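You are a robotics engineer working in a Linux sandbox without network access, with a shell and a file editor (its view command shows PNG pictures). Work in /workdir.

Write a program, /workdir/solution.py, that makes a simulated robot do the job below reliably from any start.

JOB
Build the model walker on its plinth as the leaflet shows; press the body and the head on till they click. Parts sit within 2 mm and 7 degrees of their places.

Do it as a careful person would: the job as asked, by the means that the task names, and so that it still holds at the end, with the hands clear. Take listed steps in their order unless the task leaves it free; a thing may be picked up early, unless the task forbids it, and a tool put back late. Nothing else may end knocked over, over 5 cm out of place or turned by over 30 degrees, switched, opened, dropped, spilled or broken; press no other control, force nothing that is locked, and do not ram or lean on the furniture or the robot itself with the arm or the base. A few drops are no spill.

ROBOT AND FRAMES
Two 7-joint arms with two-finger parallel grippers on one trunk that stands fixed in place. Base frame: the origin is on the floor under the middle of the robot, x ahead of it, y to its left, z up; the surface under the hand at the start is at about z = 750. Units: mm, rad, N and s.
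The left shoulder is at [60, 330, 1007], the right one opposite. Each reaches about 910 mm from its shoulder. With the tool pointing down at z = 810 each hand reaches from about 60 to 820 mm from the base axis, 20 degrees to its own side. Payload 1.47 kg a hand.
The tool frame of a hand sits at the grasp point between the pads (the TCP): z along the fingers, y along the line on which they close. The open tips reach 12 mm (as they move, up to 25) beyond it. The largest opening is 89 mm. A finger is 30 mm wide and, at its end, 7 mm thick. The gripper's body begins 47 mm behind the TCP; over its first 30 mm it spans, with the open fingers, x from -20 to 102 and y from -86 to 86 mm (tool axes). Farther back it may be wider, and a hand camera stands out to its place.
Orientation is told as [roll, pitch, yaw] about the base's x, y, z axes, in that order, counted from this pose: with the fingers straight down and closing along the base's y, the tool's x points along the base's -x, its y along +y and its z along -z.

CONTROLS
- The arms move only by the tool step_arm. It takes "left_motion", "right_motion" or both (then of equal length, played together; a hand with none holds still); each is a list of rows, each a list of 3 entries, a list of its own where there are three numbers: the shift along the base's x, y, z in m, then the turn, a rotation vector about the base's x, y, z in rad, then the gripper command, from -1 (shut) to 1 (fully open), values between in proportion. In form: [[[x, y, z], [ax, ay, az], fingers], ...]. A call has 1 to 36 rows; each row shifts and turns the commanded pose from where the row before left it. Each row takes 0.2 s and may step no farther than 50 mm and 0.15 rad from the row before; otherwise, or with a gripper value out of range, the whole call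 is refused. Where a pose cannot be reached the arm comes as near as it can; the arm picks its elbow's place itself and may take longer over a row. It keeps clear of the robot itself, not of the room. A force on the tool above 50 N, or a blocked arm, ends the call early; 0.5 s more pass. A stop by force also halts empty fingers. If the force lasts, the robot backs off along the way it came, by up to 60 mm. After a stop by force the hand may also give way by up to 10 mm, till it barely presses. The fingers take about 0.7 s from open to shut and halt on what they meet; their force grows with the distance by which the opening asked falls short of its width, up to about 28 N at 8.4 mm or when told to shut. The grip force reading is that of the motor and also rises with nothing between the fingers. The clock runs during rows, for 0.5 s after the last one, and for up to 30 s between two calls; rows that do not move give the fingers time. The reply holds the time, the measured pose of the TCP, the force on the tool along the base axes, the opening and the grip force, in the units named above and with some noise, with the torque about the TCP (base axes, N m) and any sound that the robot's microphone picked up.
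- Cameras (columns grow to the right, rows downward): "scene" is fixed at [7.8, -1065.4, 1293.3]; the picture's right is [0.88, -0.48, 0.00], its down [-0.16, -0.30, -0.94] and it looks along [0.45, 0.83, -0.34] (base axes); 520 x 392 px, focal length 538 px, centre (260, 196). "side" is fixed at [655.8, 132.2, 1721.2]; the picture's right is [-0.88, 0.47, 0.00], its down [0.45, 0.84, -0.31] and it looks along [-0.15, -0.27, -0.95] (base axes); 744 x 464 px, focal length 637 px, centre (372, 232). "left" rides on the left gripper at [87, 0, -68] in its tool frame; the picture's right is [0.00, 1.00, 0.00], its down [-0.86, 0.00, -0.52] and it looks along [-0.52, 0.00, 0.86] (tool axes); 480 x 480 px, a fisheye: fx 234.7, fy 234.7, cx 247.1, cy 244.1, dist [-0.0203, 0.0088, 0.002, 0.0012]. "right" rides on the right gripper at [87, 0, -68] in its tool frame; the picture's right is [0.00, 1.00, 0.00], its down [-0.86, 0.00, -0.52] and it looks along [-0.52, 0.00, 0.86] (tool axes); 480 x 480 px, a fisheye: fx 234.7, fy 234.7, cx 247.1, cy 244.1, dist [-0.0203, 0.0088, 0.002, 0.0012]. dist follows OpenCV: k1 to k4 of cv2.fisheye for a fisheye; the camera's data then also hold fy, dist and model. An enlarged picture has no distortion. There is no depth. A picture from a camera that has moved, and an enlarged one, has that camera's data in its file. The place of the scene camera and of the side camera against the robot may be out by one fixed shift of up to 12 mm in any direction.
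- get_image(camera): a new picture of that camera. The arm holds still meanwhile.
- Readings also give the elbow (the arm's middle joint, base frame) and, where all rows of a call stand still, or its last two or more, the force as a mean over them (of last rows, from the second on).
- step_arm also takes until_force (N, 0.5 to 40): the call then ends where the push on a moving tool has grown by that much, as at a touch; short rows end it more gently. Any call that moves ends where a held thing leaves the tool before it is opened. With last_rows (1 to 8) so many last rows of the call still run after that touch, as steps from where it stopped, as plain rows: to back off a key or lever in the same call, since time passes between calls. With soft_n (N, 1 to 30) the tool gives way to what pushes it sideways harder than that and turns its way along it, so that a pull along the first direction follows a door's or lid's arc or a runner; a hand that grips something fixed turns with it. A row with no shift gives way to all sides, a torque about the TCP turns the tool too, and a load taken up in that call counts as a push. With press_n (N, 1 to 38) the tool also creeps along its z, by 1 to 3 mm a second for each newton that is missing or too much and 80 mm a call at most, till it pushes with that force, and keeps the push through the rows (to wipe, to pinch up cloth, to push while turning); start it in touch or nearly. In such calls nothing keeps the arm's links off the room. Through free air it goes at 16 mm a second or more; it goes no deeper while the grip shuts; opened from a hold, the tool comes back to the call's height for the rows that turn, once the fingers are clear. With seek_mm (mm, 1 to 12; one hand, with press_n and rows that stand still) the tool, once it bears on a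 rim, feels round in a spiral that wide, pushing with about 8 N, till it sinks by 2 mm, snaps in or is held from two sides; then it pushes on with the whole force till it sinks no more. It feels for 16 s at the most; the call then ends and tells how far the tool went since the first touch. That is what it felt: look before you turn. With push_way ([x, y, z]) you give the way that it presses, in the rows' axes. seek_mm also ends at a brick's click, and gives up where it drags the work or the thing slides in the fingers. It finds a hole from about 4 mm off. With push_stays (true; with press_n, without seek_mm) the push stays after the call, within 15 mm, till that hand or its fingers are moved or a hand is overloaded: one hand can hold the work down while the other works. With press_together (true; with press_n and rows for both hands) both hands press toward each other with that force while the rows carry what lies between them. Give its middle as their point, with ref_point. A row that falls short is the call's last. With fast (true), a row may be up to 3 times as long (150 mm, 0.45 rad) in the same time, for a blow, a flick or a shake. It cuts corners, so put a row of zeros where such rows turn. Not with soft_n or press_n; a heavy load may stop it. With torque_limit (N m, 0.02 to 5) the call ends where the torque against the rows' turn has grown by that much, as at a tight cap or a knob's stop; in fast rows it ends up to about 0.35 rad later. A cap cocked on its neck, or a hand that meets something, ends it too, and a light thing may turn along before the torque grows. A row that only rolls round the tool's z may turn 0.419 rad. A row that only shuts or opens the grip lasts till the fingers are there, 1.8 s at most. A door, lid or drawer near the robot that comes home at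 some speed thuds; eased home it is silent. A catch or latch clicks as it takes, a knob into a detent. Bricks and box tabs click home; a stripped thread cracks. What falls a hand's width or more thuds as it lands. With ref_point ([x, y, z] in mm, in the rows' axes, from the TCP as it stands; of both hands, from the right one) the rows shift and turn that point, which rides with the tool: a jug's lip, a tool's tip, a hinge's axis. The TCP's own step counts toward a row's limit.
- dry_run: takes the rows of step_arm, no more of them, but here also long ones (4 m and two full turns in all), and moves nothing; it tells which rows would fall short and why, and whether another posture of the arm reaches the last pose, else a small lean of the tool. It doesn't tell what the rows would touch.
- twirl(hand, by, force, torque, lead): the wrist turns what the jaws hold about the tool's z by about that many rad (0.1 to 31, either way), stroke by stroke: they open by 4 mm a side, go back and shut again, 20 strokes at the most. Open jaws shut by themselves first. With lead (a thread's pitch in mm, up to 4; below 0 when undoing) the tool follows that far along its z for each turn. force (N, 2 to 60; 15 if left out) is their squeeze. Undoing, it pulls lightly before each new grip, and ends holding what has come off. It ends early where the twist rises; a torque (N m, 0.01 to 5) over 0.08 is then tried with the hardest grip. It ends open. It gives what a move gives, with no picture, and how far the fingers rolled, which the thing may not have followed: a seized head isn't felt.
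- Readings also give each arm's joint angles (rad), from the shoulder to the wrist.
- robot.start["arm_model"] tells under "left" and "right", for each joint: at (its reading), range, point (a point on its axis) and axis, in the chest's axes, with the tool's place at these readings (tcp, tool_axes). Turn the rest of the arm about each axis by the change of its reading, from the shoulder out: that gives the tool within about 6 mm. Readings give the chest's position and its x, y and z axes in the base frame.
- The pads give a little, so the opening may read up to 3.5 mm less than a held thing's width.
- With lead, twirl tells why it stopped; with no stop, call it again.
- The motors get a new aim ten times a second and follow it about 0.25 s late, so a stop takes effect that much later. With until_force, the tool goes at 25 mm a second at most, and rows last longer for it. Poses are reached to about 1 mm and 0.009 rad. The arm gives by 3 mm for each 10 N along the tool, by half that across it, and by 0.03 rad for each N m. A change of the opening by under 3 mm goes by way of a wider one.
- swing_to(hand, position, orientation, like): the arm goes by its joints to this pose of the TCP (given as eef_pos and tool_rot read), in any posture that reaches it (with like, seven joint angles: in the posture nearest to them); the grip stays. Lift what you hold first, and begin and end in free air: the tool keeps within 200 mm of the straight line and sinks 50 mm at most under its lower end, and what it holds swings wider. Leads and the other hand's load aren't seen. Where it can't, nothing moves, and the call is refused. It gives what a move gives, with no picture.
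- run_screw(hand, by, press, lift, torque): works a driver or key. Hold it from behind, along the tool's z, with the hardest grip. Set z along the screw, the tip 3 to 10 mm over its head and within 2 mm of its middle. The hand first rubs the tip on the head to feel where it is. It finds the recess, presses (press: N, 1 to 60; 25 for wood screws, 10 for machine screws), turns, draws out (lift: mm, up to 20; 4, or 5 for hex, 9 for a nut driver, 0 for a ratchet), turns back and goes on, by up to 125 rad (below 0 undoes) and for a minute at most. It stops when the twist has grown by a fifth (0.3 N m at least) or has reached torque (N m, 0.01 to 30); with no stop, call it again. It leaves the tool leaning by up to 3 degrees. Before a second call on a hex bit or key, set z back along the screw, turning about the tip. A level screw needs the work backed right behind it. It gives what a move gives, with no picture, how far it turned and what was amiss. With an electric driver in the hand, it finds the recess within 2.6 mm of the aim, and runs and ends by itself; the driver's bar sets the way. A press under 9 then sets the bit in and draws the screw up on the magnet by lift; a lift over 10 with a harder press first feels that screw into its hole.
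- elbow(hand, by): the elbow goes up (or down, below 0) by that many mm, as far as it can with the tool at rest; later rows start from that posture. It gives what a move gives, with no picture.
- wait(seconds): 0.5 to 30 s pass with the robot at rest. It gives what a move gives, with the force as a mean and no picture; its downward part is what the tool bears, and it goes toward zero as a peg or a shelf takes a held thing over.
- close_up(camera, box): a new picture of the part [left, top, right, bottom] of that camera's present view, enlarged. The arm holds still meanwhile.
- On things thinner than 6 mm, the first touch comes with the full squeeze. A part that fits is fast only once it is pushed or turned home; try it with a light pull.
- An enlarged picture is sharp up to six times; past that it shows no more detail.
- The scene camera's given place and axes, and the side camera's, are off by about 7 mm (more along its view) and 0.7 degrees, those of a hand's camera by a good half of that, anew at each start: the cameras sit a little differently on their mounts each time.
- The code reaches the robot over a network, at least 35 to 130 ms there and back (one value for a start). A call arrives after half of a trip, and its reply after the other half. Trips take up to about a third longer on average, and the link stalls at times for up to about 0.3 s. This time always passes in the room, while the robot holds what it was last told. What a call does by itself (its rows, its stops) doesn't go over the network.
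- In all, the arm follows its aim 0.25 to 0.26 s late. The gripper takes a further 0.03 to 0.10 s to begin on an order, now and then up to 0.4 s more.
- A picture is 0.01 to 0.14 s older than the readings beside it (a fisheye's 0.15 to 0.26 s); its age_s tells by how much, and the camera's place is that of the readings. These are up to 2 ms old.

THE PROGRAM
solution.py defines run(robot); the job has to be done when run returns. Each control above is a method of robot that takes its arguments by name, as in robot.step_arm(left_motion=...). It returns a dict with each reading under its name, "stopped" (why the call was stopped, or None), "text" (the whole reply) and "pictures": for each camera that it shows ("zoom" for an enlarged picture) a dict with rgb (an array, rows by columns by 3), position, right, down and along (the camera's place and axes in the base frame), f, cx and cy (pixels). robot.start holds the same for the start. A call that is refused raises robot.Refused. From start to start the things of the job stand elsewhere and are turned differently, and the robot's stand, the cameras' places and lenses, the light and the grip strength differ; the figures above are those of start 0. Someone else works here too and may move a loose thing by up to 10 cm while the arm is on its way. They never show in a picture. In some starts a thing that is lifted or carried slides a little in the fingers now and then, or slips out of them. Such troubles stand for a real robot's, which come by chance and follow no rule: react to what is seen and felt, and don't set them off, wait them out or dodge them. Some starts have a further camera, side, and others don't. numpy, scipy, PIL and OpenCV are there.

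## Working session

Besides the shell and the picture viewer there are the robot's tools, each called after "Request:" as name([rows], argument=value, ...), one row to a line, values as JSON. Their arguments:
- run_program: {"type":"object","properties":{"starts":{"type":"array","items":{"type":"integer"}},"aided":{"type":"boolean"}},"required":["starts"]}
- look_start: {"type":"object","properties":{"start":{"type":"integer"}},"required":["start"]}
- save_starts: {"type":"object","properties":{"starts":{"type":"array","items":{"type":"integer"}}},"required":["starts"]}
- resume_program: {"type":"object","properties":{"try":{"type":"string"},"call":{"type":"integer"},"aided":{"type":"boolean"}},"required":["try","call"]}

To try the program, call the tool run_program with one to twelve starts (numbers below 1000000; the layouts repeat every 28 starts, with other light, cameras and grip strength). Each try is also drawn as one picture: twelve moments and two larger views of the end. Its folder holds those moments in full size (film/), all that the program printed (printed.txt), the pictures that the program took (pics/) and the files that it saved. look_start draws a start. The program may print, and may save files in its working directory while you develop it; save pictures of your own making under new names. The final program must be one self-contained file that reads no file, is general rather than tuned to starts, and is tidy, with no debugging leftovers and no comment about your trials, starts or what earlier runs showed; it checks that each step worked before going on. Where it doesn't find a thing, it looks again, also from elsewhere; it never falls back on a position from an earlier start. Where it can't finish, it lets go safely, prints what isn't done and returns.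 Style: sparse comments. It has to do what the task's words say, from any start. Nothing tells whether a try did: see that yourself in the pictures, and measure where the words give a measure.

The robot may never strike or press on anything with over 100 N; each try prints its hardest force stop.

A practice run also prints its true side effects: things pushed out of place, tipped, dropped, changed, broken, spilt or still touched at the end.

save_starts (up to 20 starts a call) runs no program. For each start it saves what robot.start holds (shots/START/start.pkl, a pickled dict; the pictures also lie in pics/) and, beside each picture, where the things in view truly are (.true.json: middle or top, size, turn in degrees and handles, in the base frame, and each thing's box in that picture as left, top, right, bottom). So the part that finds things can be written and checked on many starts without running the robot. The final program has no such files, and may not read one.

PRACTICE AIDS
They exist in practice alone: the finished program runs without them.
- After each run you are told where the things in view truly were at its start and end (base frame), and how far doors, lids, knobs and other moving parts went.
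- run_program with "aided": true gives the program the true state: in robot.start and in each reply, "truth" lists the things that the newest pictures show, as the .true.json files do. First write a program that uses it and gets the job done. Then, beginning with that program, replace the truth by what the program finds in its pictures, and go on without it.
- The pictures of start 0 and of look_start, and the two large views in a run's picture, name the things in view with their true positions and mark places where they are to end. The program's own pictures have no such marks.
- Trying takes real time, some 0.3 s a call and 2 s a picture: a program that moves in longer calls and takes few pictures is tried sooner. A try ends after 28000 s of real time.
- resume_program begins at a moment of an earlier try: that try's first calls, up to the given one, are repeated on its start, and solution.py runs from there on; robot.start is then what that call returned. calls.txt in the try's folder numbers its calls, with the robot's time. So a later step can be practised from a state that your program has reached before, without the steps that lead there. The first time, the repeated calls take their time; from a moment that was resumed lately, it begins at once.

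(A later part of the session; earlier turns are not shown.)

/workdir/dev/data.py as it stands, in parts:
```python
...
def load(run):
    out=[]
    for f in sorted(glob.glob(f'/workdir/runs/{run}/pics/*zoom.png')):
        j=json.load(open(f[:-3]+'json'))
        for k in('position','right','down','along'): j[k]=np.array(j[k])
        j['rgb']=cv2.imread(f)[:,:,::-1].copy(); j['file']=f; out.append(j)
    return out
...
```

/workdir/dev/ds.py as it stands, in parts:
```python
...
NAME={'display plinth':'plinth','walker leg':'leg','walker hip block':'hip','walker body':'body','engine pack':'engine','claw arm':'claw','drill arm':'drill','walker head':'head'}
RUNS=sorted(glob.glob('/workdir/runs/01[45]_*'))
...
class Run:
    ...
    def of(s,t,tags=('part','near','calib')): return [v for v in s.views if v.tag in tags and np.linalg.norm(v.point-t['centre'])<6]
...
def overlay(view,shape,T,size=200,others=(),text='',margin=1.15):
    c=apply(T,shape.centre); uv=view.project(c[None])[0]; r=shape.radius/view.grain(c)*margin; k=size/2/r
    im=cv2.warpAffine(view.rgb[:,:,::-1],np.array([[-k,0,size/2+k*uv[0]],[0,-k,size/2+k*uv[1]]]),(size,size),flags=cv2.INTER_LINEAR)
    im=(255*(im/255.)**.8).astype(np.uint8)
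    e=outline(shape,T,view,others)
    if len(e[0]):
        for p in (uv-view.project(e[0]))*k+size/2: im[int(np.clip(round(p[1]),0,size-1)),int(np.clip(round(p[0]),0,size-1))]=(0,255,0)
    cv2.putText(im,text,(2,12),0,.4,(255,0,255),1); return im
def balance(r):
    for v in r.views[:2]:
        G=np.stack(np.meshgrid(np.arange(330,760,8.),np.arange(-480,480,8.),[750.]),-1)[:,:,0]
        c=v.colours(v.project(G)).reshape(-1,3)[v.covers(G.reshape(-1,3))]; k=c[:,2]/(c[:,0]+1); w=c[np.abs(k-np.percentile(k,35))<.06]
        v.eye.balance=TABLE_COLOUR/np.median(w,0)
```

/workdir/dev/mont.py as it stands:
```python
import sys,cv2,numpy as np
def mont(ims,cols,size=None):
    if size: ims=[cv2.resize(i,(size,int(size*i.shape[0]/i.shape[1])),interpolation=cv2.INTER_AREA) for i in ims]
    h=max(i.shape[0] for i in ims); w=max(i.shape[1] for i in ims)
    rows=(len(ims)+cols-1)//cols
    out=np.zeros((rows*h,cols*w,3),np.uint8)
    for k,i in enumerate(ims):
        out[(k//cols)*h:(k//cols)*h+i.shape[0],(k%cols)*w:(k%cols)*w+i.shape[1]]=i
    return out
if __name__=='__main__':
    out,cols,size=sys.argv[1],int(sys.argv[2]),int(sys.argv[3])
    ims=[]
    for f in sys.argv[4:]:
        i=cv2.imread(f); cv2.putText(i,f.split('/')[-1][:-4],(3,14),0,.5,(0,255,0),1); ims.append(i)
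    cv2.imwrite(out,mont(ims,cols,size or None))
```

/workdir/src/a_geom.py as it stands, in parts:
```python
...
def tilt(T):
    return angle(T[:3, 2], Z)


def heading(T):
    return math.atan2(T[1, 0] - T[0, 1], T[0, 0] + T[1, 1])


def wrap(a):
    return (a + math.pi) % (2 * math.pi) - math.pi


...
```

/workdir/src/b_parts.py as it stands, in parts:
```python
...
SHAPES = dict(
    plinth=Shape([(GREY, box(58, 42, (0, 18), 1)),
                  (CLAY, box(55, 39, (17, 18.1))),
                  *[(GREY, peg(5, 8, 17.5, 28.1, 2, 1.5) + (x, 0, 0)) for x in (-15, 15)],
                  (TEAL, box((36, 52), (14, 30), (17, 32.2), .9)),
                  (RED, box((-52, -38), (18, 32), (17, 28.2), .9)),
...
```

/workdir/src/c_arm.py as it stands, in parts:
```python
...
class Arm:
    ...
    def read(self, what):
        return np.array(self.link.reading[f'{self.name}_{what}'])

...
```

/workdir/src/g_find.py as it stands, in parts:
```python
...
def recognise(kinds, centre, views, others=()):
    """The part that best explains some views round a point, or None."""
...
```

```bash
cd /workdir && cat src/c_arm.py src/d_eyes.py
```

```text
# ---------------------------------------------------------------- arms

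DOWN = np.diag([-1., 1., -1.])
WIDEST = 89
STRETCH = 636       # the longest usable span from shoulder to wrist


class Trouble(Exception):
    """A step did not work; it is tried afresh."""


def tip_reach(width):
    """How far the finger tips stand beyond the TCP at an opening."""
    return math.sqrt(55 ** 2 - (width / 2 - 9.5) ** 2) - 30.5


def hand_boxes(width, squeeze=None):
    """Boxes (low and high corners, tool frame) round a gripper that closes from width to squeeze."""
    inner, outer = (squeeze or width) / 2, width / 2
    front, back = max(tip_reach(2 * inner), tip_reach(width)), tip_reach(width)
    finger = [[(-15.5, inner, back - 40), (15.5, outer + 7.5, front)],
              [(-8, inner + 7, back - 45), (8, outer + 13.5, front - 9)],
              [(-16, inner, back - 62), (16, outer + 28, front - 40)],
              [(-16, 0, back - 90), (16, outer + 42, front - 62)]]
    body = [[(-24, -52, -77), (24, 52, -47)], [(-40, -55, -190), (40, 55, -77)],
            [(-53, -18, -120), (-28, 18, -83)], [(30, -12, -140), (90, 12, -85)], [(70, -17, -105), (110, 17, -60)]]
    return np.sort(np.concatenate([finger, np.multiply(finger, (1, -1, 1)), body]), axis=1)


def box_corners(boxes):
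    return np.vstack([boxes[:, pick, range(3)] for pick in itertools.product((0, 1), repeat=3)])


def box_distances(boxes, points):
    """For each box, about how near the nearest of the points is."""
    if not len(points):
        return np.full(len(boxes), 1e3)
    return np.max([np.maximum(boxes[:, :1, k] - points[:, k], points[:, k] - boxes[:, 1:, k])
                   for k in range(3)], axis=0).min(1)


class Link:
    """The line to the robot; keeps the latest readings and what was heard."""

    def __init__(self, robot):
        self.robot, self.reading, self.heard = robot, robot.start, []

    def call(self, control, **args):
        try:
            reply = getattr(self.robot, control)(**args)
        except self.robot.Refused as refusal:
            raise Trouble(f'{control} was refused: {refusal}') from None
        if 'left_eef_pos' in reply:
            self.reading = reply
        if reply.get('heard'):
            self.heard.append(str(reply['heard']))
        return reply


class Arm:
    def __init__(self, link, name):
        self.link, self.name = link, name
        start = link.robot.start
        model = start['arm_model'][name]
        chest = pose(start['chest position'], np.array(start['chest axes']).T)
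        self.axes, self.points = np.array(model['axis']) @ chest[:3, :3].T, apply(chest, model['point'])
        self.zero, self.limits = np.array(model['at']), np.array(model['range'])
        self.tool = chest @ pose(model['tcp'], np.array(model['tool_axes']).T)
        self.shoulder = self.points[0]
        self.side = np.sign(self.shoulder[1])
        self.fingers = 1.

    def read(self, what):
        return np.array(self.link.reading[f'{self.name}_{what}'])

    @property
    def pose(self):
        return pose(self.read('eef_pos'), Rotation.from_euler('xyz', self.read('tool_rot')).as_matrix() @ DOWN)

    @property
    def opening(self):
        return float(np.clip(self.read('opening'), 0, WIDEST))

    def forward(self, joints):
        """The tool's pose at these joint angles, with each joint's axis and place."""
        R, p, axes, points = np.eye(3), np.zeros(3), [], []
        for axis, point, turn in zip(self.axes, self.points, joints - self.zero):
            axes.append(R @ axis)
            points.append(R @ point + p)
            R = R @ rot(axis * turn)
            p = points[-1] - R @ point
        return pose(p, R) @ self.tool, np.array(axes), np.array(points)

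    def solve(self, T, seed=None, spare=.2):
        """Joint angles, elbow up, that bring the tool to T; None where it is out of reach."""
        flange = apply(T, (0, 0, -247)) - self.shoulder
        if not 200 < np.linalg.norm(flange) < STRETCH + 76:
            return None
        if seed is None:
            q = np.array([math.atan2(flange[1], flange[0]) * self.axes[0, 2], .2, 0, 1.5, 0, 1.3, 0])
            now, axes, _ = self.forward(q)
            q[6] = rotvec(arc(T[:3, 2], now[:3, 2]) @ T[:3, :3] @ now[:3, :3].T) @ axes[6]
        else:
            q = np.array(seed)
        free = [0, 1, 3, 4, 5, 6]
        for _ in range(25):
            now, axes, points = self.forward(q)
            miss = np.r_[(T[:3, 3] - now[:3, 3]) / 300, rotvec(T[:3, :3] @ now[:3, :3].T)]
            if np.abs(miss).max() < 1e-3:
                break
            J = np.c_[np.cross(axes, now[:3, 3] - points) / 300, axes][free]
            step = np.linalg.solve(J @ J.T + 1e-3 * np.eye(6), J @ miss)
            q[free] += step / max(1, np.abs(step).max() / .5)
        else:
            return None
        if seed is None:
            q[6] = wrap(q[6])
        inside = (q > self.limits[:, 0] + spare).all() and (q < self.limits[:, 1] - spare).all()
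        easy = np.linalg.norm(points[4] - self.shoulder) < STRETCH and q[3] < 2.7 and abs(q[4]) < 2.2
        return q if inside and easy else None

    def swing(self, T, joints):
        reply = self.link.call('swing_to', hand=self.name, position=T[:3, 3].tolist(), like=list(map(float, joints)),
                               orientation=Rotation.from_matrix(T[:3, :3] @ DOWN).as_euler('xyz').tolist())
        if reply['stopped']:
            raise Trouble(f'the swing was stopped: {reply["stopped"]}')

    def step(self, shift, turn=np.zeros(3), speed=100, rest=1, **feel):
        """Shifts and turns the tool evenly; tells whether it was stopped on the way."""
        n = int(max(1, np.ceil(np.linalg.norm(shift) / (speed / 5)), np.ceil(np.linalg.norm(turn) / .1)))
        rows = [[(np.asarray(shift) / n / 1000).tolist(), (turn / n).tolist(), self.fingers]] * n
        rows += [[[0, 0, 0], [0, 0, 0], self.fingers]] * rest
        for i in range(0, len(rows), 36):
            if self.link.call('step_arm', **{f'{self.name}_motion': rows[i:i + 36]}, **feel)['stopped']:
                return True
        return False

    def move(self, T, **how):
        now = self.pose
        return self.step(T[:3, 3] - now[:3, 3], rotvec(T[:3, :3] @ now[:3, :3].T), **how)

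    def grip(self, width):
        self.fingers = float(np.clip(2 * width / WIDEST - 1, -1, 1))
        self.step(np.zeros(3), rest=0)


# ---------------------------------------------------------------- cameras

def camera_pose(picture):
    U, _, V = np.linalg.svd(np.array([picture[k] for k in ('right', 'down', 'along')], float).T)
    return pose(picture['position'], U @ V)


def through_lens(lens, points, zoom=1.):
    """Pixels of points that are given in a camera's own axes."""
    if 'dist' in lens:
        r = np.hypot(points[..., 0], points[..., 1]) + 1e-9
        off_axis = np.arctan2(r, points[..., 2])
        scale = off_axis * np.polyval(np.r_[lens['dist'][::-1], 1], off_axis ** 2) / r
    else:
        scale = 1 / np.maximum(points[..., 2], 1e-3)
    return points[..., :2] * scale[..., None] * lens['f'] * zoom + (lens['cx'], lens['cy'])


def hidden_by_hand(tool, opening, origin, points):
    """Whether a gripper stands between its own camera and these points."""
    boxes = hand_boxes(opening)[:10] + np.array([-1, 1])[:, None] * (.7, .3, .7)
    start = apply(inv(tool), origin)
    way = apply(inv(tool), points) - start + 1e-9
    enter, leave = 0, 1
    for k in range(3):
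        a, b = ((boxes[:, end, k, None] - start[k]) / way[:, k] for end in (0, 1))
        enter, leave = np.maximum(enter, np.minimum(a, b)), np.minimum(leave, np.maximum(a, b))
    return (enter < leave).any(0)


class Eye:
    """A hand camera, with what has been learnt of how it truly sits."""

    def __init__(self, arm):
        self.arm = arm
        self.lens = arm.link.robot.start['pictures'][arm.name]
        self.mount = inv(arm.pose) @ camera_pose(self.lens)
        self.error, self.zoom, self.balance = np.eye(4), 1., np.ones(3, np.float32)
        self.doubt = 6.

    def at(self, tool):
        return tool @ self.mount @ self.error

    def sees(self, tool, point, size, opening=WIDEST):
        camera = self.at(tool)
        rim = point + sphere(8) * size / 2
        return (angle(point - camera[:3, 3], camera[:3, 2]) < .9
                and not hidden_by_hand(tool, opening, camera[:3, 3], rim).any())

    def glance(self):
        reply = self.arm.link.call('get_image', camera=self.arm.name)
        return View(self, reply['pictures'][self.arm.name], self.arm.pose, self.arm.opening)

    def look(self, point, size):
        """An enlarged picture that just takes in a ball of this size."""
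        rim = apply(inv(self.at(self.arm.pose)), point + sphere(60) * size / 2)
        uv = through_lens(self.lens, rim)
        middle, half = np.clip((uv.min(0) + uv.max(0)) / 2, 12, 468), np.ptp(uv, axis=0) / 2
        half = np.maximum(half * (1 - .3 * min(1, angle(rim.mean(0), Z) ** 2)), 12)
        frame = np.clip(np.r_[middle - half, middle + half], 0, 480).round()
        reply = self.arm.link.call('close_up', camera=self.arm.name, box=[int(v) for v in frame])
        return View(self, reply['pictures']['zoom'], self.arm.pose, self.arm.opening)


class View:
    def __init__(self, eye, picture, tool, opening):
        self.eye, self.lens, self.tool, self.opening = eye, picture, tool, opening
        self.given, self.rgb = camera_pose(picture), np.asarray(picture['rgb'], np.uint8)

    @property
    def pose(self):
        return self.given @ self.eye.error

    @property
    def origin(self):
        return self.pose[:3, 3]

    def project(self, points):
        return through_lens(self.lens, apply(inv(self.pose), points), self.eye.zoom)

    def grain(self, point):
        """The size of a pixel at a point."""
        across = arc(Z, point - self.origin).T[:2]
        return 1 / max(np.linalg.norm(self.project(point + across) - self.project(point), axis=1).min(), .05)

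    def covers(self, points):
        uv = self.project(points)
        inside = ((uv > 2) & (uv < np.array(self.rgb.shape[1::-1]) - 3)).all(1)
        inside &= unit(points - self.origin) @ self.pose[:3, 2] > .5
        return inside & ~hidden_by_hand(self.tool, self.opening, self.origin, points)

    def colours(self, uv):
        """The picture's colours at a two-dimensional array of pixels, freed of the camera's cast."""
        uv = uv.astype(np.float32)
        return cv2.remap(self.rgb, uv[..., 0], uv[..., 1], cv2.INTER_LINEAR, borderMode=cv2.BORDER_REPLICATE) * self.eye.balance
```

```bash
cd /workdir && cat src/e_colour.py src/f_fit.py src/g_find.py
```

```text
# ---------------------------------------------------------------- colours

TABLE_COLOUR = np.array([205, 172, 124], np.float32)
# Mean and spread of log red/green, log green/blue and log brightness, once the table has its own colour.
PALETTE = [
    (YELLOW, (.31, .95, 4.82), (.04, .26, .2)), (YELLOW, (.36, .85, 4.32), (.03, .17, .25)),
    (YELLOW, (.4, 1.1, 4.23), (.04, .18, .28)),
    (TEAL, (-.3, .08, 4.09), (.12, .06, .25)), (TEAL, (-.48, -.03, 4.72), (.12, .04, .22)),
    (RED, (.76, .3, 4.06), (.1, .07, .28)), (RED, (.71, .19, 4.64), (.09, .05, .22)),
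    (GREY, (.18, .22, 3.86), (.09, .09, .28)), (GREY, (.07, .1, 4.02), (.04, .04, .28)),
    (GREY, (.03, .02, 4.5), (.03, .03, .33)),
    (CLAY, (.33, .33, 4.9), (.03, .04, .2)),
    (WHITE, (.06, .11, 5.2), (.025, .03, .19)), (WHITE, (.04, .09, 5.41), (.03, .04, .13)),
    (WOOD, (.18, .34, 4.88), (.025, .035, .21)), (WOOD, (.16, .3, 5.12), (.025, .035, .16))]


def colour_table():
    level = np.log(((np.arange(64) + .5) / 3.5) ** 2 + 10).astype(np.float32)
    r, g, b = np.meshgrid(level, level, level, indexing='ij', sparse=True)
    odds = np.zeros((64, 64, 64, 8), np.float32)
    for colour, mean, spread in PALETTE:
        far = sum(((v - m) / s) ** 2 for v, m, s in zip((r - g, g - b, (r + g + b) / 3), mean, spread))
        odds[..., colour] += (1 + far / 6) ** -4.5 / np.prod(spread)
    odds /= odds.sum(-1, keepdims=True)
    odds[..., PLAIN] = .8 * odds[..., :CLAY].sum(-1) + .15
    return odds.reshape(-1, 8)


COLOUR_TABLE = colour_table()


def colour_odds(rgb):
    """For each pixel, how likely it is to be of each colour."""
    level = np.minimum(np.sqrt(rgb) * 3.5, 63).astype(np.int32)
    return COLOUR_TABLE[level[..., 0] << 12 | level[..., 1] << 6 | level[..., 2]]


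def paint(shape, T, origin, points):
    """The colour (-1: none) and depth of a shape on the rays from an origin through points."""
    start = apply(inv(T), origin)
    depth, solid = shape.cast(start, unit(apply(inv(T), points.reshape(-1, 3)) - start))
    return shape.colours[solid].reshape(points.shape[:-1]), depth.reshape(points.shape[:-1])


def in_line(thing, origin, point, reach):
    return np.linalg.norm(np.cross(thing.centre - origin, unit(point - origin))) < thing.shape.radius + reach


class Patch:
    """A square of a view, seen head-on, with how well each colour would explain each of its pixels."""

    def __init__(self, view, centre, half, step, others=()):
        self.origin, self.centre, self.step = view.origin, centre, step
        self.axes, self.n = arc(Z, centre - self.origin), math.ceil(half / step)
        line = np.arange(-self.n, self.n + 1) * step
        self.grid = centre + np.stack(np.meshgrid(line, line), -1) @ self.axes.T[:2]
        odds = colour_odds(view.colours(view.project(self.grid)))
        self.open = view.covers(self.grid.reshape(-1, 3)).reshape(odds.shape[:2]).astype(np.float32)
        for other in others:
            if in_line(other, self.origin, centre, 1.5 * half):
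                colour = paint(other.shape, other.pose, self.origin, self.grid)[0]
                self.open *= np.where(colour < 0, 1, 1 - np.take_along_axis(odds, colour[..., None], 2)[..., 0])
        self.gain = (2 * odds - 1) * self.open[..., None] * step ** 2

    def pixels(self, points):
        local = (points - self.origin) @ self.axes
        return local[..., :2] / local[..., 2:] * np.linalg.norm(self.centre - self.origin) / self.step + self.n

    def score(self, shape, T):
        """The area that a pose explains less the area that it gets wrong, and the area that it covers."""
        colour = paint(shape, T, self.origin, self.grid)[0]
        on = colour >= 0
        return self.gain[on, colour[on]].sum(), self.open[on].sum() * self.step ** 2

    def slide(self, shape, T, shifts):
        """The same gain for many shifts of a pose."""
        centre, n = apply(T, shape.centre), math.ceil(1.1 * shape.radius / self.step)
        line = np.arange(-n, n + 1) * self.step
        colour = paint(shape, T, self.origin, centre + np.stack(np.meshgrid(line, line), -1) @ self.axes.T[:2])[0]
        total = np.zeros(self.open.shape, np.float32)
        for c in set(colour.flat) - {-1}:
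            total += cv2.filter2D(self.gain[..., c], -1, (colour == c).astype(np.float32), borderType=cv2.BORDER_CONSTANT)
        return map_coordinates(total, self.pixels(centre + shifts).T[::-1], order=1, cval=total.min())


def lattice(*spans):
    """All combinations of shifts, each span being a direction, a reach and a step."""
    lines = [np.outer(np.arange(-(reach // step), reach // step + 1) * step, way) for way, reach, step in spans]
    return sum(line.reshape((-1,) + (1,) * k + (3,)) for k, line in enumerate(lines)).reshape(-1, 3)


def align(shape, T, patches, shifts):
    """The best of some shifts of a pose, and its gain."""
    gain = sum(patch.slide(shape, T, shifts) for patch in patches)
    best = (gain - .02 * (shifts ** 2).sum(1) ** .5).argmax()
    return shifted(T, shifts[best]), gain[best]


# ---------------------------------------------------------------- fitting shapes to pictures

def nudged(T, step, centre):
    return shifted(turned(T, step[3:6], centre), step[:3])


def offset(A, B, shape):
    """The shift and turn about the shape's middle that take pose A to pose B."""
    return np.r_[apply(B, shape.centre) - apply(A, shape.centre), rotvec(B[:3, :3] @ A[:3, :3].T)]


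def unhidden(view, points, others):
    seen = view.covers(points)
    far = np.linalg.norm(points - view.origin, axis=1)
    for other in others:
        if len(points) and in_line(other, view.origin, points.mean(0), np.ptp(points, axis=0).max()):
            seen &= paint(other.shape, other.pose, view.origin, points)[1] > far - 1
    return seen


def outline(shape, T, view, others=()):
    """Edge points that a view should show: place, outward normal, direction, colours inside and outside."""
    origin, edges = apply(inv(T), view.origin), shape.edges
    rays = unit(edges[:, :3] - origin)
    a, b = (rays * edges[:, 6:9]).sum(1), (rays * edges[:, 9:12]).sum(1)
    keep = (a * b < 0) | ((a < -.15) & (b < -.15) & shape.sharp)
    keep &= np.abs((rays * edges[:, 3:6]).sum(1)) < .97
    edges, rays, rim = edges[keep], rays[keep], (a * b < 0)[keep]
    points, solid = edges[:, :3], edges[:, 12].astype(int)
    far = np.linalg.norm(points - origin, axis=1)
    out = unit(np.cross(rays, edges[:, 3:6]))
    out *= np.sign((out * (edges[:, 6:9] + edges[:, 9:12])).sum(1) + 1e-9)[:, None]
    depth, hit = (v.reshape(2, -1) for v in
                  shape.cast(origin, unit(np.vstack([points - .25 * out, points + .25 * out]) - origin)))
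    inner, outer = shape.colours[hit]
    step = (depth[1] > far - .5) & ((outer != inner) | (depth[1] > far + 2.5))
    keep = (hit[0] == solid) & np.where(rim, step, (hit[1] == solid) & (np.abs(depth[0] - far) < 2))
    keep[keep] = unhidden(view, apply(T, points[keep]), others)
    R = T[:3, :3].T
    return apply(T, points[keep]), out[keep] @ R, edges[keep, 3:6] @ R, inner[keep], outer[keep]


def find_edges(view, edges, reach):
    """How far outward of each expected point the picture has its edge, and how clear that is."""
    points, out, along, inner, outer = edges
    grain = view.grain(points.mean(0))
    step = max(grain, reach / 16)
    n = max(2, round(reach / step))
    s = np.arange(-n - 3, n + 4) * step
    uv = view.project(points)
    across, sideways = view.project(points + out) - uv, unit(view.project(points + along) - uv)
    line = uv[:, None] + s[:, None] * across[:, None]
    profile = sum(view.colours(line + k * sideways[:, None]) for k in (-1.5, 0, 1.5)) / 3
    slope = np.linalg.norm(profile[:, 3:-1] - profile[:, 1:-3], axis=2)
    clear = np.tanh(slope / (profile[:, 2:-2].mean(2) + 40) / .22)[:, 1:-1]
    own = np.take_along_axis(colour_odds(profile), inner[:, None, None], 2)[..., 0]
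    before, beyond = np.maximum(own[:, :-6], own[:, 1:-5]), np.minimum(own[:, 6:], own[:, 5:-1])
    fits = np.where((inner == PLAIN)[:, None], .5, (.2 + .8 * before) * (1 - .6 * beyond * (inner != outer)[:, None]))
    peak = (slope[:, 1:-1] >= slope[:, 2:]) & (slope[:, 1:-1] > slope[:, :-2])
    merit = peak * clear * fits
    rows, best = np.arange(len(uv)), (merit * np.exp(-1.4 * (s[3:-3] / (n * step)) ** 2)).argmax(1)
    low, top, high = (slope[rows, best + k] for k in range(3))
    fine = np.clip(.5 * (low - high) / np.minimum(low - 2 * top + high, -1e-6), -.5, .5)
    return s[best + 3] + fine * step, merit[rows, best] * clear[rows, best], grain


def edge_terms(shape, T, view, reach, others=()):
    """Normal equations for a shift and turn of the shape and for the camera's zoom, from one view."""
    edges = outline(shape, T, view, others)
    points, out = edges[:2]
    if len(points) < 8:
        return np.zeros((7, 7)), np.zeros(7)
    miss, weight, grain = find_edges(view, edges, reach)
    axis, to = view.pose[:3, 2], points - view.origin
    J = np.c_[out, np.cross(points - apply(T, shape.centre), out), -(to @ axis) * (out @ axis)]
    weight = weight / (1 + (miss / max(reach / 4, .6 * grain, .12)) ** 2) / (.15 ** 2 + (.7 * grain) ** 2 + (reach / 8) ** 2)
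    return J.T @ (J * weight[:, None]), J.T @ (weight * miss)


def slackness(view):
    return np.diag(np.repeat([view.eye.doubt, view.eye.doubt / 300], 3) ** 2)


def fit(shape, T, views, reaches=(3, 3, 2, 1.2, .7, .5), others=(), prior=None):
    """Moves a shape onto its edges in the views, each of which may be a little out.

    prior(T) gives further normal equations. Returns the pose and the pose as each view has it."""
    slack = np.zeros((len(views), 6))
    for reach in reaches:
        centre = apply(T, shape.centre)
        H, g = prior(T) if prior else (0, 0)
        H, g, terms = H + np.diag(np.repeat([.02, .02 * 20 ** 2], 3)), g + np.zeros(6), []
        for view, own in zip(views, slack):
            Hv, gv = edge_terms(shape, nudged(T, own, centre), view, reach, others)
            Hv, gv, S = Hv[:6, :6], gv[:6] + Hv[:6, :6] @ own, slackness(view)
            soft = np.linalg.inv(np.eye(6) + Hv @ S)
            H, g = H + soft @ Hv, g + soft @ gv
            terms.append((S @ soft, Hv, gv))
        step = np.linalg.solve(H, g)
        slack = np.array([give @ (gv - Hv @ step) for give, Hv, gv in terms])
        T = nudged(T, step, centre)
    return T, [nudged(T, own, apply(T, shape.centre)) for own in slack]


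def edge_support(shape, T, view, others=()):
    """For each edge point that a view should show, how well the picture bears it out (0 to 1)."""
    edges = outline(shape, T, view, others)
    if len(edges[0]) < 8:
        return np.zeros(0)
    miss, weight, grain = find_edges(view, edges, .8)
    return np.minimum(1, 2 * weight) * np.exp(-.5 * (miss / max(.25, .8 * grain)) ** 2)


def calibrate(things):
    """Learns how the cameras truly sit from things that were seen from several sides."""
    eyes = list(dict.fromkeys(view.eye for thing in things for view in thing.views))
    size = 7 * len(eyes) + 6 * len(things)
    sightings = []
    for k, thing in enumerate(things):
        for view in thing.views:
            T = thing.pose
            if view.eye.doubt > 1:
                patch = Patch(view, thing.centre, thing.shape.radius + 25, 2)
                T = align(thing.shape, T, [patch], lattice(*[(way, 24, 1) for way in patch.axes.T[:2]]))[0]
            T = fit(thing.shape, T, [view], (3, 2, 1.2, .7, .5, .5))[1][0]
            support = edge_support(thing.shape, T, view)
            if len(support) > 40 and support.mean() > .45:
                sightings.append((k, view, inv(view.pose) @ T, view.eye.zoom, view.pose[:3, :3],
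                                  *edge_terms(thing.shape, T, view, .5)))
    slack, trust = np.diag(np.r_[[.3] * 3, [.001] * 3, 0] ** 2), np.ones(len(sightings))
    for turn in range(5):
        H, g = np.eye(size) * 1e-6, np.zeros(size)
        for e, eye in enumerate(eyes):
            stiff = np.r_[[5.] * 3, [.007] * 3, .007] ** -2
            H[7 * e:7 * e + 7, 7 * e:7 * e + 7] += np.diag(stiff)
            g[7 * e:7 * e + 7] -= stiff * np.r_[eye.error[:3, 3], rotvec(eye.error), eye.zoom - 1]
        for i, (k, view, seen, zoom, _, Hv, gv) in enumerate(sightings):
            thing, R, e, t = things[k], view.pose[:3, :3], 7 * eyes.index(view.eye), 7 * len(eyes) + 6 * k
            J = np.zeros((7, size))
            J[:6, t:t + 6], J[:3, e:e + 3], J[3:6, e + 3:e + 6], J[6, e + 6] = np.eye(6), -R, -R, 1
            J[:3, e + 3:e + 6] = np.cross(thing.centre - view.origin, R.T).T
            miss = np.r_[offset(thing.pose, view.pose @ seen, thing.shape), zoom - view.eye.zoom]
            soft = np.linalg.inv(np.eye(7) + Hv @ slack)
            if turn > 1:
                trust[i] = 1 / (1 + miss @ soft @ Hv @ miss / 30)
            H += trust[i] * J.T @ soft @ Hv @ J
            g += trust[i] * J.T @ soft @ (gv + Hv @ miss)
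        step = np.linalg.solve(H, g)
        for eye, own in zip(eyes, step[:7 * len(eyes)].reshape(-1, 7)):
            eye.error, eye.zoom = eye.error @ pose(own[:3], rot(own[3:6])), eye.zoom + own[6]
        for thing, own in zip(things, step[7 * len(eyes):].reshape(-1, 6)):
            thing.pose = nudged(thing.pose, own, thing.centre)
    spread = np.sqrt(np.diag(np.linalg.inv(H)))
    for e, eye in enumerate(eyes):
        eye.doubt = max(.4, spread[7 * e:7 * e + 3].max())
    return trust


# ---------------------------------------------------------------- telling parts and their poses

class Thing:
    def __init__(self, kind, T, views=()):
        self.kind, self.shape, self.pose, self.views = kind, SHAPES[kind], T, list(views)
        self.rivals = []

    @property
    def centre(self):
        return apply(self.pose, self.shape.centre)


ASPECTS = [arc(way, Z) for way in sphere(260)]
CUBE_TURNS = Rotation.create_group('O').as_matrix()
HALF_TURNS = Rotation.create_group('D2').as_matrix()
SPAN = 14       # pixels from the middle to the rim of a template
ROUND = np.hypot(*np.mgrid[-SPAN:SPAN + 1, -SPAN:SPAN + 1]) <= SPAN


@functools.lru_cache(None)
def templates(kind):
    """A part's colours as seen from all round, and which colours these are."""
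    shape = SHAPES[kind]
    used = sorted(set(shape.colours) - {-1})
    grid = np.argwhere(ROUND)[:, ::-1] - SPAN
    grid = np.c_[grid * shape.radius / SPAN, np.zeros(len(grid))]
    images = [paint(shape, pose(-R @ shape.centre, R), -500 * Z, grid)[0] for R in ASPECTS]
    return (np.array(images)[:, None] == np.array(used)[:, None]).reshape(len(ASPECTS), -1).astype(np.float32), used


def guesses(kind, patch, count=4):
    """The best distinct poses of a part near the middle of a patch, with their gains."""
    shape, (images, used) = SHAPES[kind], templates(kind)
    size = shape.radius / SPAN
    stride = max(1, round(3 / size))
    n = SPAN + 4 * stride
    gain = cv2.GaussianBlur(patch.gain[..., used], (0, 0), .5 * size / patch.step) * (size / patch.step) ** 2
    rolls, scores = [rot(Z * a) for a in np.arange(28) * 2 * math.pi / 28], []
    for roll in rolls:
        A = roll[:2, :2] * size / patch.step
        warp = np.c_[A, patch.n - A @ (n, n)]
        image = np.array([cv2.warpAffine(gain[..., c], warp, (2 * n + 1,) * 2, flags=cv2.INTER_LINEAR | cv2.WARP_INVERSE_MAP)
                          for c in range(len(used))])
        windows = np.lib.stride_tricks.sliding_window_view(image, ROUND.shape, (1, 2))[:, ::stride, ::stride]
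        scores.append(windows.transpose(1, 2, 0, 3, 4)[..., ROUND].reshape(81, -1) @ images.T)
    scores = np.array(scores)
    where, best, found = scores.argmax(1), scores.max(1), []
    for r, a in zip(*np.unravel_index(np.argsort(-best, axis=None)[:200], best.shape)):
        R = patch.axes @ rolls[r] @ ASPECTS[a]
        if all(gap(pose(R=R), T)[1] > .5 for _, T in found):
            shift = np.array([where[r, a] % 9 - 4, where[r, a] // 9 - 4, 0]) * size * stride
            found.append((best[r, a], pose(patch.centre + patch.axes @ rolls[r] @ shift - R @ shape.centre, R)))
            if len(found) == count:
                break
    return found


def judge(thing, others=()):
    """Rates a pose: its merit for comparing, and the shares of its area and edges that the views bear out."""
    gain = area = 0
    edges = []
    for view in thing.views:
        T = fit(thing.shape, thing.pose, [view], (.7,), others, anchor(thing.shape, thing.pose, .01, 1e-4))[1][0]
        part, whole = Patch(view, thing.centre, thing.shape.radius, thing.shape.radius / 30, others).score(thing.shape, T)
        gain, area = gain + part, area + whole
        edges.append(edge_support(thing.shape, T, view, others))
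    edges = np.concatenate(edges)
    thing.merit = gain + 2 * thing.shape.step * (edges - .4).sum()
    thing.agreement = gain / (area + 60), edges.sum() / (len(edges) + 5)
    return thing.merit


def anchor(shape, T0, shift, turn):
    """A prior that holds a shape near a pose."""
    stiff = np.diag(np.repeat([shift, turn], 3) ** -2.)
    return lambda T: (stiff, stiff @ offset(T, T0, shape))


def credible(thing):
    return thing.agreement[0] > .6 and thing.agreement[1] > .5


def recognise(kinds, centre, views, others=()):
    """The part that best explains some views round a point, or None."""
    patches = [Patch(view, centre, max(SHAPES[kind].radius for kind in kinds) + 25, 1.5, others) for view in views]
    rough = []
    for patch in patches[:2]:
        found = sorted(((gain, kind, T) for kind in kinds for gain, T in guesses(kind, patch)), key=lambda f: -f[0])
        depths = lattice((patch.axes[:, 2], 36 * (len(views) > 1), 1.5), *[(way, 3, 1.5) for way in patch.axes.T[:2]])
        rough += [(kind, *align(SHAPES[kind], T, patches, depths))
                  for gain, kind, T in found[:14] if gain > max(60, .55 * found[0][0])]
    things = []

    def weigh(candidates, count):
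        for kind, T, _ in sorted(candidates, key=lambda c: -c[2]):
            if count and all(t.kind != kind or gap(t.pose, T)[1] > .3 for t in things):
                things.append(Thing(kind, fit(SHAPES[kind], T, views, (4, 4, 3, 3, 2, 1.2, .7), others)[0], views))
                judge(things[-1], others)
                count -= 1
        things.sort(key=lambda t: -t.merit)

    weigh(rough, 7)
    if not things:
        return None
    best, near = things[0], lattice(*[(way, 4, 1) for way in np.eye(3)])
    twins = [turned(best.pose, best.pose[:3, :3] @ rotvec(R), best.centre)
             for R in (CUBE_TURNS if best.kind == 'head' else HALF_TURNS)]
    twins = [(best.kind, *align(best.shape, T, patches, near)) for T in twins]
    weigh([twin for twin in twins if twin[2] > .7 * max(t[2] for t in twins)], 8)
    best = things[0]
    best.rivals = [t for t in things[1:] if t.kind != best.kind or gap(t.pose, best.pose)[1] > .3]
    return best
```

```bash
cd /workdir && cat dev/ds.py dev/t_cal.py dev/collect.py
```

```text
import sys,json,glob,pickle,time,os
sys.path.insert(0,'/workdir/dev')
os.environ.setdefault('OMP_NUM_THREADS','1'); os.environ.setdefault('OPENBLAS_NUM_THREADS','1')
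for _f in sorted(glob.glob('/workdir/src/*.py')): exec(compile(open(_f).read(),_f,'exec'))
from mont import mont
NAME={'display plinth':'plinth','walker leg':'leg','walker hip block':'hip','walker body':'body','engine pack':'engine','claw arm':'claw','drill arm':'drill','walker head':'head'}
RUNS=sorted(glob.glob('/workdir/runs/01[45]_*'))
def readpic(f):
    j=json.load(open(f[:-3]+'json'))
    for k in('position','right','down','along','dist'):
        if k in j: j[k]=np.array(j[k])
    j['rgb']=cv2.imread(f)[:,:,::-1].copy(); return j
class Run:
    def __init__(s,d):
        s.d=d; s.start=int(d.split('start')[1]); J=json.load(open(d+'/meta.json')); s.meta=J['meta']
        s.truth=[]
        for t in J['truth']:
            if not any(u['name']==t['name'] and np.linalg.norm(np.subtract(u['centre'],t['centre']))<6 for u in s.truth): s.truth.append(t)
        s.parts=[t for t in s.truth if t['name'] in NAME]
        class R: start=pickle.load(open(f'/workdir/shots/{s.start%28}/start.pkl','rb')); Refused=ValueError
        s.link=Link(R); s.arms={h:Arm(s.link,h) for h in('left','right')}; s.eyes={h:Eye(a) for h,a in s.arms.items()}
        F=[f for f in sorted(glob.glob(d+'/pics/*.png')) if '/000_' not in f]; s.views=[]
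        for m,f in zip(s.meta,F):
            v=View(s.eyes[m['hand']],readpic(f),np.array(m['tool']),m['opening']); v.tag=m['tag']; v.point=np.array(m['point']); v.hand=m['hand']; v.file=f; s.views.append(v)
    def of(s,t,tags=('part','near','calib')): return [v for v in s.views if v.tag in tags and np.linalg.norm(v.point-t['centre'])<6]
def tpose(t):
    sh=SHAPES[NAME[t['name']]]; R=rot(Z*np.radians(t['yaw'])); p=np.array(t['centre'])-R@sh.centre; p[2]=t['foot_top_z'][0]; return pose(p,R)
def overlay(view,shape,T,size=200,others=(),text='',margin=1.15):
    c=apply(T,shape.centre); uv=view.project(c[None])[0]; r=shape.radius/view.grain(c)*margin; k=size/2/r
    im=cv2.warpAffine(view.rgb[:,:,::-1],np.array([[-k,0,size/2+k*uv[0]],[0,-k,size/2+k*uv[1]]]),(size,size),flags=cv2.INTER_LINEAR)
    im=(255*(im/255.)**.8).astype(np.uint8)
    e=outline(shape,T,view,others)
    if len(e[0]):
        for p in (uv-view.project(e[0]))*k+size/2: im[int(np.clip(round(p[1]),0,size-1)),int(np.clip(round(p[0]),0,size-1))]=(0,255,0)
    cv2.putText(im,text,(2,12),0,.4,(255,0,255),1); return im
def balance(r):
    for v in r.views[:2]:
        G=np.stack(np.meshgrid(np.arange(330,760,8.),np.arange(-480,480,8.),[750.]),-1)[:,:,0]
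        c=v.colours(v.project(G)).reshape(-1,3)[v.covers(G.reshape(-1,3))]; k=c[:,2]/(c[:,0]+1); w=c[np.abs(k-np.percentile(k,35))<.06]
        v.eye.balance=TABLE_COLOUR/np.median(w,0)
exec(open('/workdir/dev/ds.py').read())
CAL={}
for d in RUNS:
    r=Run(d); balance(r); t0=time.time()
    t=[t for t in r.parts if 'plinth' in t['name']][0]; V=r.of(t); v=min(V[:2],key=lambda v:np.linalg.norm(v.origin-t['centre']))
    p=recognise(['plinth'],np.array(t['centre'])+(4,-3,0),[v]); t1=time.time()
    p.views=V; tr=calibrate([p]); z1=[e.zoom for e in r.eyes.values()]; tr=calibrate([p]); judge(p)
    print(r.start,'%.1f %.1f'%(t1-t0,time.time()-t1),np.round(p.centre-t['centre'],1),round(np.degrees(wrap(heading(p.pose)-np.radians(t['yaw']))),1),round(np.degrees(tilt(p.pose))-t['tilt'],1),np.round(p.agreement,2),len(tr),tr.min().round(2),[(e.error[:3,3].round(1).tolist(),round(e.zoom,3).item(),round(float(e.doubt),2)) for e in r.eyes.values()])
    CAL[d]={h:(e.error,e.zoom,e.doubt) for h,e in r.eyes.items()}
pickle.dump(CAL,open('/workdir/dev/cal.pkl','wb'))
import sys,json; sys.path.insert(0,'/workdir/dev')
NAME={'display plinth':'plinth','walker leg':'leg','walker hip block':'hip','walker body':'body','engine pack':'engine','claw arm':'claw','drill arm':'drill','walker head':'head'}
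def run(robot):
    L=Link(robot); A={h:Arm(L,h) for h in('left','right')}; E={h:Eye(A[h]) for h in A}; meta=[]; TH={}
    def note(r):
        t=r.get('truth') or []
        for x in (t if isinstance(t,list) else t['things']): TH[(x['name'],tuple(x['centre']))]=x
    note(robot.start); call=L.call
    def spy(c,**k):
        r=call(c,**k); note(r); return r
    L.call=spy
    def look(h,point,size,tag):
        v=E[h].look(point,size) if size else E[h].glance()
        meta.append(dict(hand=h,tag=tag,point=list(map(float,point)),size=size,tool=v.tool.tolist(),opening=v.opening))
    def go(h,T): A[h].swing(T,A[h].solve(T))
    OV={h:pose([560,345*A[h].side,1125],rot(Z*-np.pi/2*A[h].side)@rot(-Y*.17)@DOWN) for h in A}
    for h in A: go(h,OV[h])
    for h in A: look(h,np.zeros(3),0,'glance')
    parts=[t for t in TH.values() if t['name'] in NAME]
    for h in A:
        for t in parts: look(h,np.array(t['centre']),190 if 'plinth' in t['name'] else 125,'part')
    P=np.array([t['centre'] for t in parts if 'plinth' in t['name']][0]); rng=np.random.default_rng()
    bx=[t['centre'][0] for t in TH.values() if 'board' in t['name']]; wall=(bx[0] if bx else 600)+130
    def options(h,P,n,lo,hi):
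        a=A[h]; opts=[]; M=E[h].mount
        for i in range(n):
            R=rot(np.r_[rng.normal(0,.3,2),0])@rot(Z*rng.uniform(-3.14,3.14))@DOWN
            d=R@M[:3,:3]@unit([rng.uniform(-.4,.4),rng.uniform(-.5,0),1]); D=rng.uniform(lo,hi)
            T=pose(P-d*D-R@M[:3,3],R); C=apply(T,np.vstack([box_corners(hand_boxes(89)),[0,0,-300]]))
            if d[2]<-.55 and C[:,2].min()>880 and (C[:,0]-.55*(C[:,2]-750)).max()<wall-30 and (C[:,1]*a.side).min()>-230 and a.solve(T) is not None: opts.append((T,d,D))
        return opts
    for h in A:
        a=A[h]; opts=options(h,P,500,230,420)
        done=[(a.pose,unit(P-E[h].at(a.pose)[:3,3]))]; ch=[]
        for k in range(4):
            T,d,D=max(opts,key=lambda o:min(gap(o[0],T)[1]+angle(o[1],d) for T,d in done)-o[2]/300); done.append((T,d)); ch.append(T)
        for T in sorted(ch,key=lambda T:a.solve(T)[6]):
            try: go(h,T); look(h,P,190,'calib')
            except Trouble as e: print(e)
        for t in parts:
            c=np.array(t['centre'])
            if c[1]*a.side>=0 and 'plinth' not in t['name']:
                o=options(h,c,80,200,300); q=a.read('joint angles')
                if o:
                    try: go(h,min(o,key=lambda o:o[2]/100+np.abs(a.solve(o[0])-q).max())[0]); look(h,c,100,'near')
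                    except Trouble as e: print(e)
        go(h,OV[h])
    json.dump(dict(meta=meta,truth=list(TH.values())),open('meta.json','w'))
```

```bash
cd /workdir && cat > dev/t_rec.py <<'EOF'
exec(open('/workdir/dev/ds.py').read())
CAL=pickle.load(open('/workdir/dev/cal.pkl','rb'))
KINDS=[k for k in SHAPES if k!='plinth']
sel=[int(a) for a in sys.argv[1:]]
rng=np.random.default_rng(0)
for d in RUNS:
    if sel and int(d.split('start')[1]) not in sel: continue
    r=Run(d); balance(r)
    for h,e in r.eyes.items(): e.error,e.zoom,e.doubt=CAL[d][h]
    ims=[]
    for t in r.parts:
        k=NAME[t['name']]
        if k=='plinth': continue
        V=r.of(t,('part',)); V.sort(key=lambda v:np.linalg.norm(v.origin-t['centre']))
        t0=time.time(); p=recognise(KINDS,np.array(t['centre'])+rng.normal(0,4,3),V); dt=time.time()-t0
        if p is None: print(r.start,k,'NONE'); continue
        riv=(p.rivals[0].merit/p.merit) if p.rivals else 0
        print(r.start,k,p.kind,'%.1fs'%dt,np.round(p.centre-t['centre'],1),'yaw',round(np.degrees(wrap(heading(p.pose)-np.radians(t['yaw']))),1),'tilt',round(np.degrees(tilt(p.pose)),1),t['tilt'],np.round(p.agreement,2),'m%d'%p.merit,'riv %.2f'%riv,'' if p.kind==k else 'WRONG')
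        for v in V: ims.append(overlay(v,p.shape,p.pose,190,text=p.kind))
    while len(ims)%8: ims.append(np.zeros_like(ims[0]))
    cv2.imwrite(f'/tmp/rec{r.start}.png',np.vstack([np.hstack(ims[i:i+8]) for i in range(0,len(ims),8)]))
EOF
python dev/t_rec.py 28 32 33
```

```text
28 leg leg 2.2s [ 0.4  1.4 -0.5] yaw 0.6 tilt 0.1 0 [0.62 0.52] m2207 riv 0.33 
28 leg leg 1.6s [0.4 1.3 0.2] yaw -0.6 tilt 0.3 0 [0.85 0.64] m3213 riv 0.46 
28 hip hip 1.6s [ -0.2   0.7 -11.5] yaw -97.3 tilt 178.3 0 [0.77 0.33] m2205 riv 0.99 
28 engine engine 1.6s [-0.4  0.6  0.9] yaw 0.5 tilt 0.2 0 [0.78 0.82] m3144 riv 0.56 
28 claw claw 1.7s [-0.3  0.9 -0. ] yaw 0.3 tilt 0.2 0 [0.8  0.55] m2791 riv 0.72 
28 drill drill 1.7s [-0.   0.8 -0.3] yaw -0.6 tilt 0.7 0 [0.76 0.65] m2175 riv 0.50 
28 body body 1.8s [-0.8  1.  -0.7] yaw 0.5 tilt 0.2 0 [0.76 0.33] m4133 riv 0.89 
28 head head 1.9s [-1.1  0.8  1.4] yaw 1.0 tilt 90.0 90 [0.77 0.59] m1378 riv 0.82 
32 leg leg 1.7s [ 0.9  1.1 -2. ] yaw 0.4 tilt 0.0 0 [0.88 0.57] m3155 riv 0.46 
32 leg leg 1.7s [ 0.5 -0.2 -2. ] yaw 0.3 tilt 0.3 0 [0.85 0.61] m2967 riv 0.42 
32 hip hip 1.7s [ 0.1  0.4 -2.8] yaw -0.7 tilt 25.2 25 [0.86 0.67] m2942 riv 0.84 
32 engine engine 1.9s [ 0.6  1.7 -1.4] yaw -1.1 tilt 18.4 18 [0.81 0.7 ] m2667 riv 0.70 
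32 claw claw 2.2s [ 0.1  1.8 -2. ] yaw -0.4 tilt 0.1 0 [0.86 0.51] m3107 riv 0.72 
32 drill drill 2.1s [-0.2 -0.3 -2.6] yaw -0.3 tilt 73.8 74 [0.8  0.69] m2802 riv 0.75 
32 body body 2.3s [ -0.    0.5 -13.5] yaw -143.4 tilt 179.7 0 [0.71 0.46] m4413 riv 0.98 
32 head head 2.3s [-0.4  0.3 -1.6] yaw -0.1 tilt 0.8 0 [0.83 0.62] m1472 riv 0.90 
33 leg leg 1.8s [ 1.9  0.8 -0.2] yaw -0.6 tilt 0.1 0 [0.87 0.61] m2971 riv 0.35 
33 leg leg 1.8s [ 2.9 -0.3 -0.5] yaw -0.7 tilt 0.1 0 [0.86 0.61] m3202 riv 0.48 
33 hip hip 1.7s [ 1.4  0.9 -0.4] yaw -0.9 tilt 14.2 14 [0.82 0.69] m3147 riv 0.73 
33 engine engine 1.7s [1.  0.3 0.1] yaw -0.4 tilt 0.2 0 [0.81 0.75] m2716 riv 0.58 
33 claw claw 2.5s [ 1.4 -0.7 -0.1] yaw 0.2 tilt 0.1 0 [0.85 0.56] m3073 riv 0.73 
33 drill drill 1.8s [ 1.6 -0.5 -0.4] yaw -0.7 tilt 0.1 0 [0.69 0.57] m2178 riv 0.55 
33 body body 1.8s [ 2.8  0.1 -1.3] yaw -0.4 tilt 24.2 24 [0.85 0.61] m4855 riv 0.50 
33 head head 2.1s [ 2.4  0.3 -0.2] yaw -179.9 tilt 0.6 0 [0.73 0.61] m1287 riv 0.89 
```

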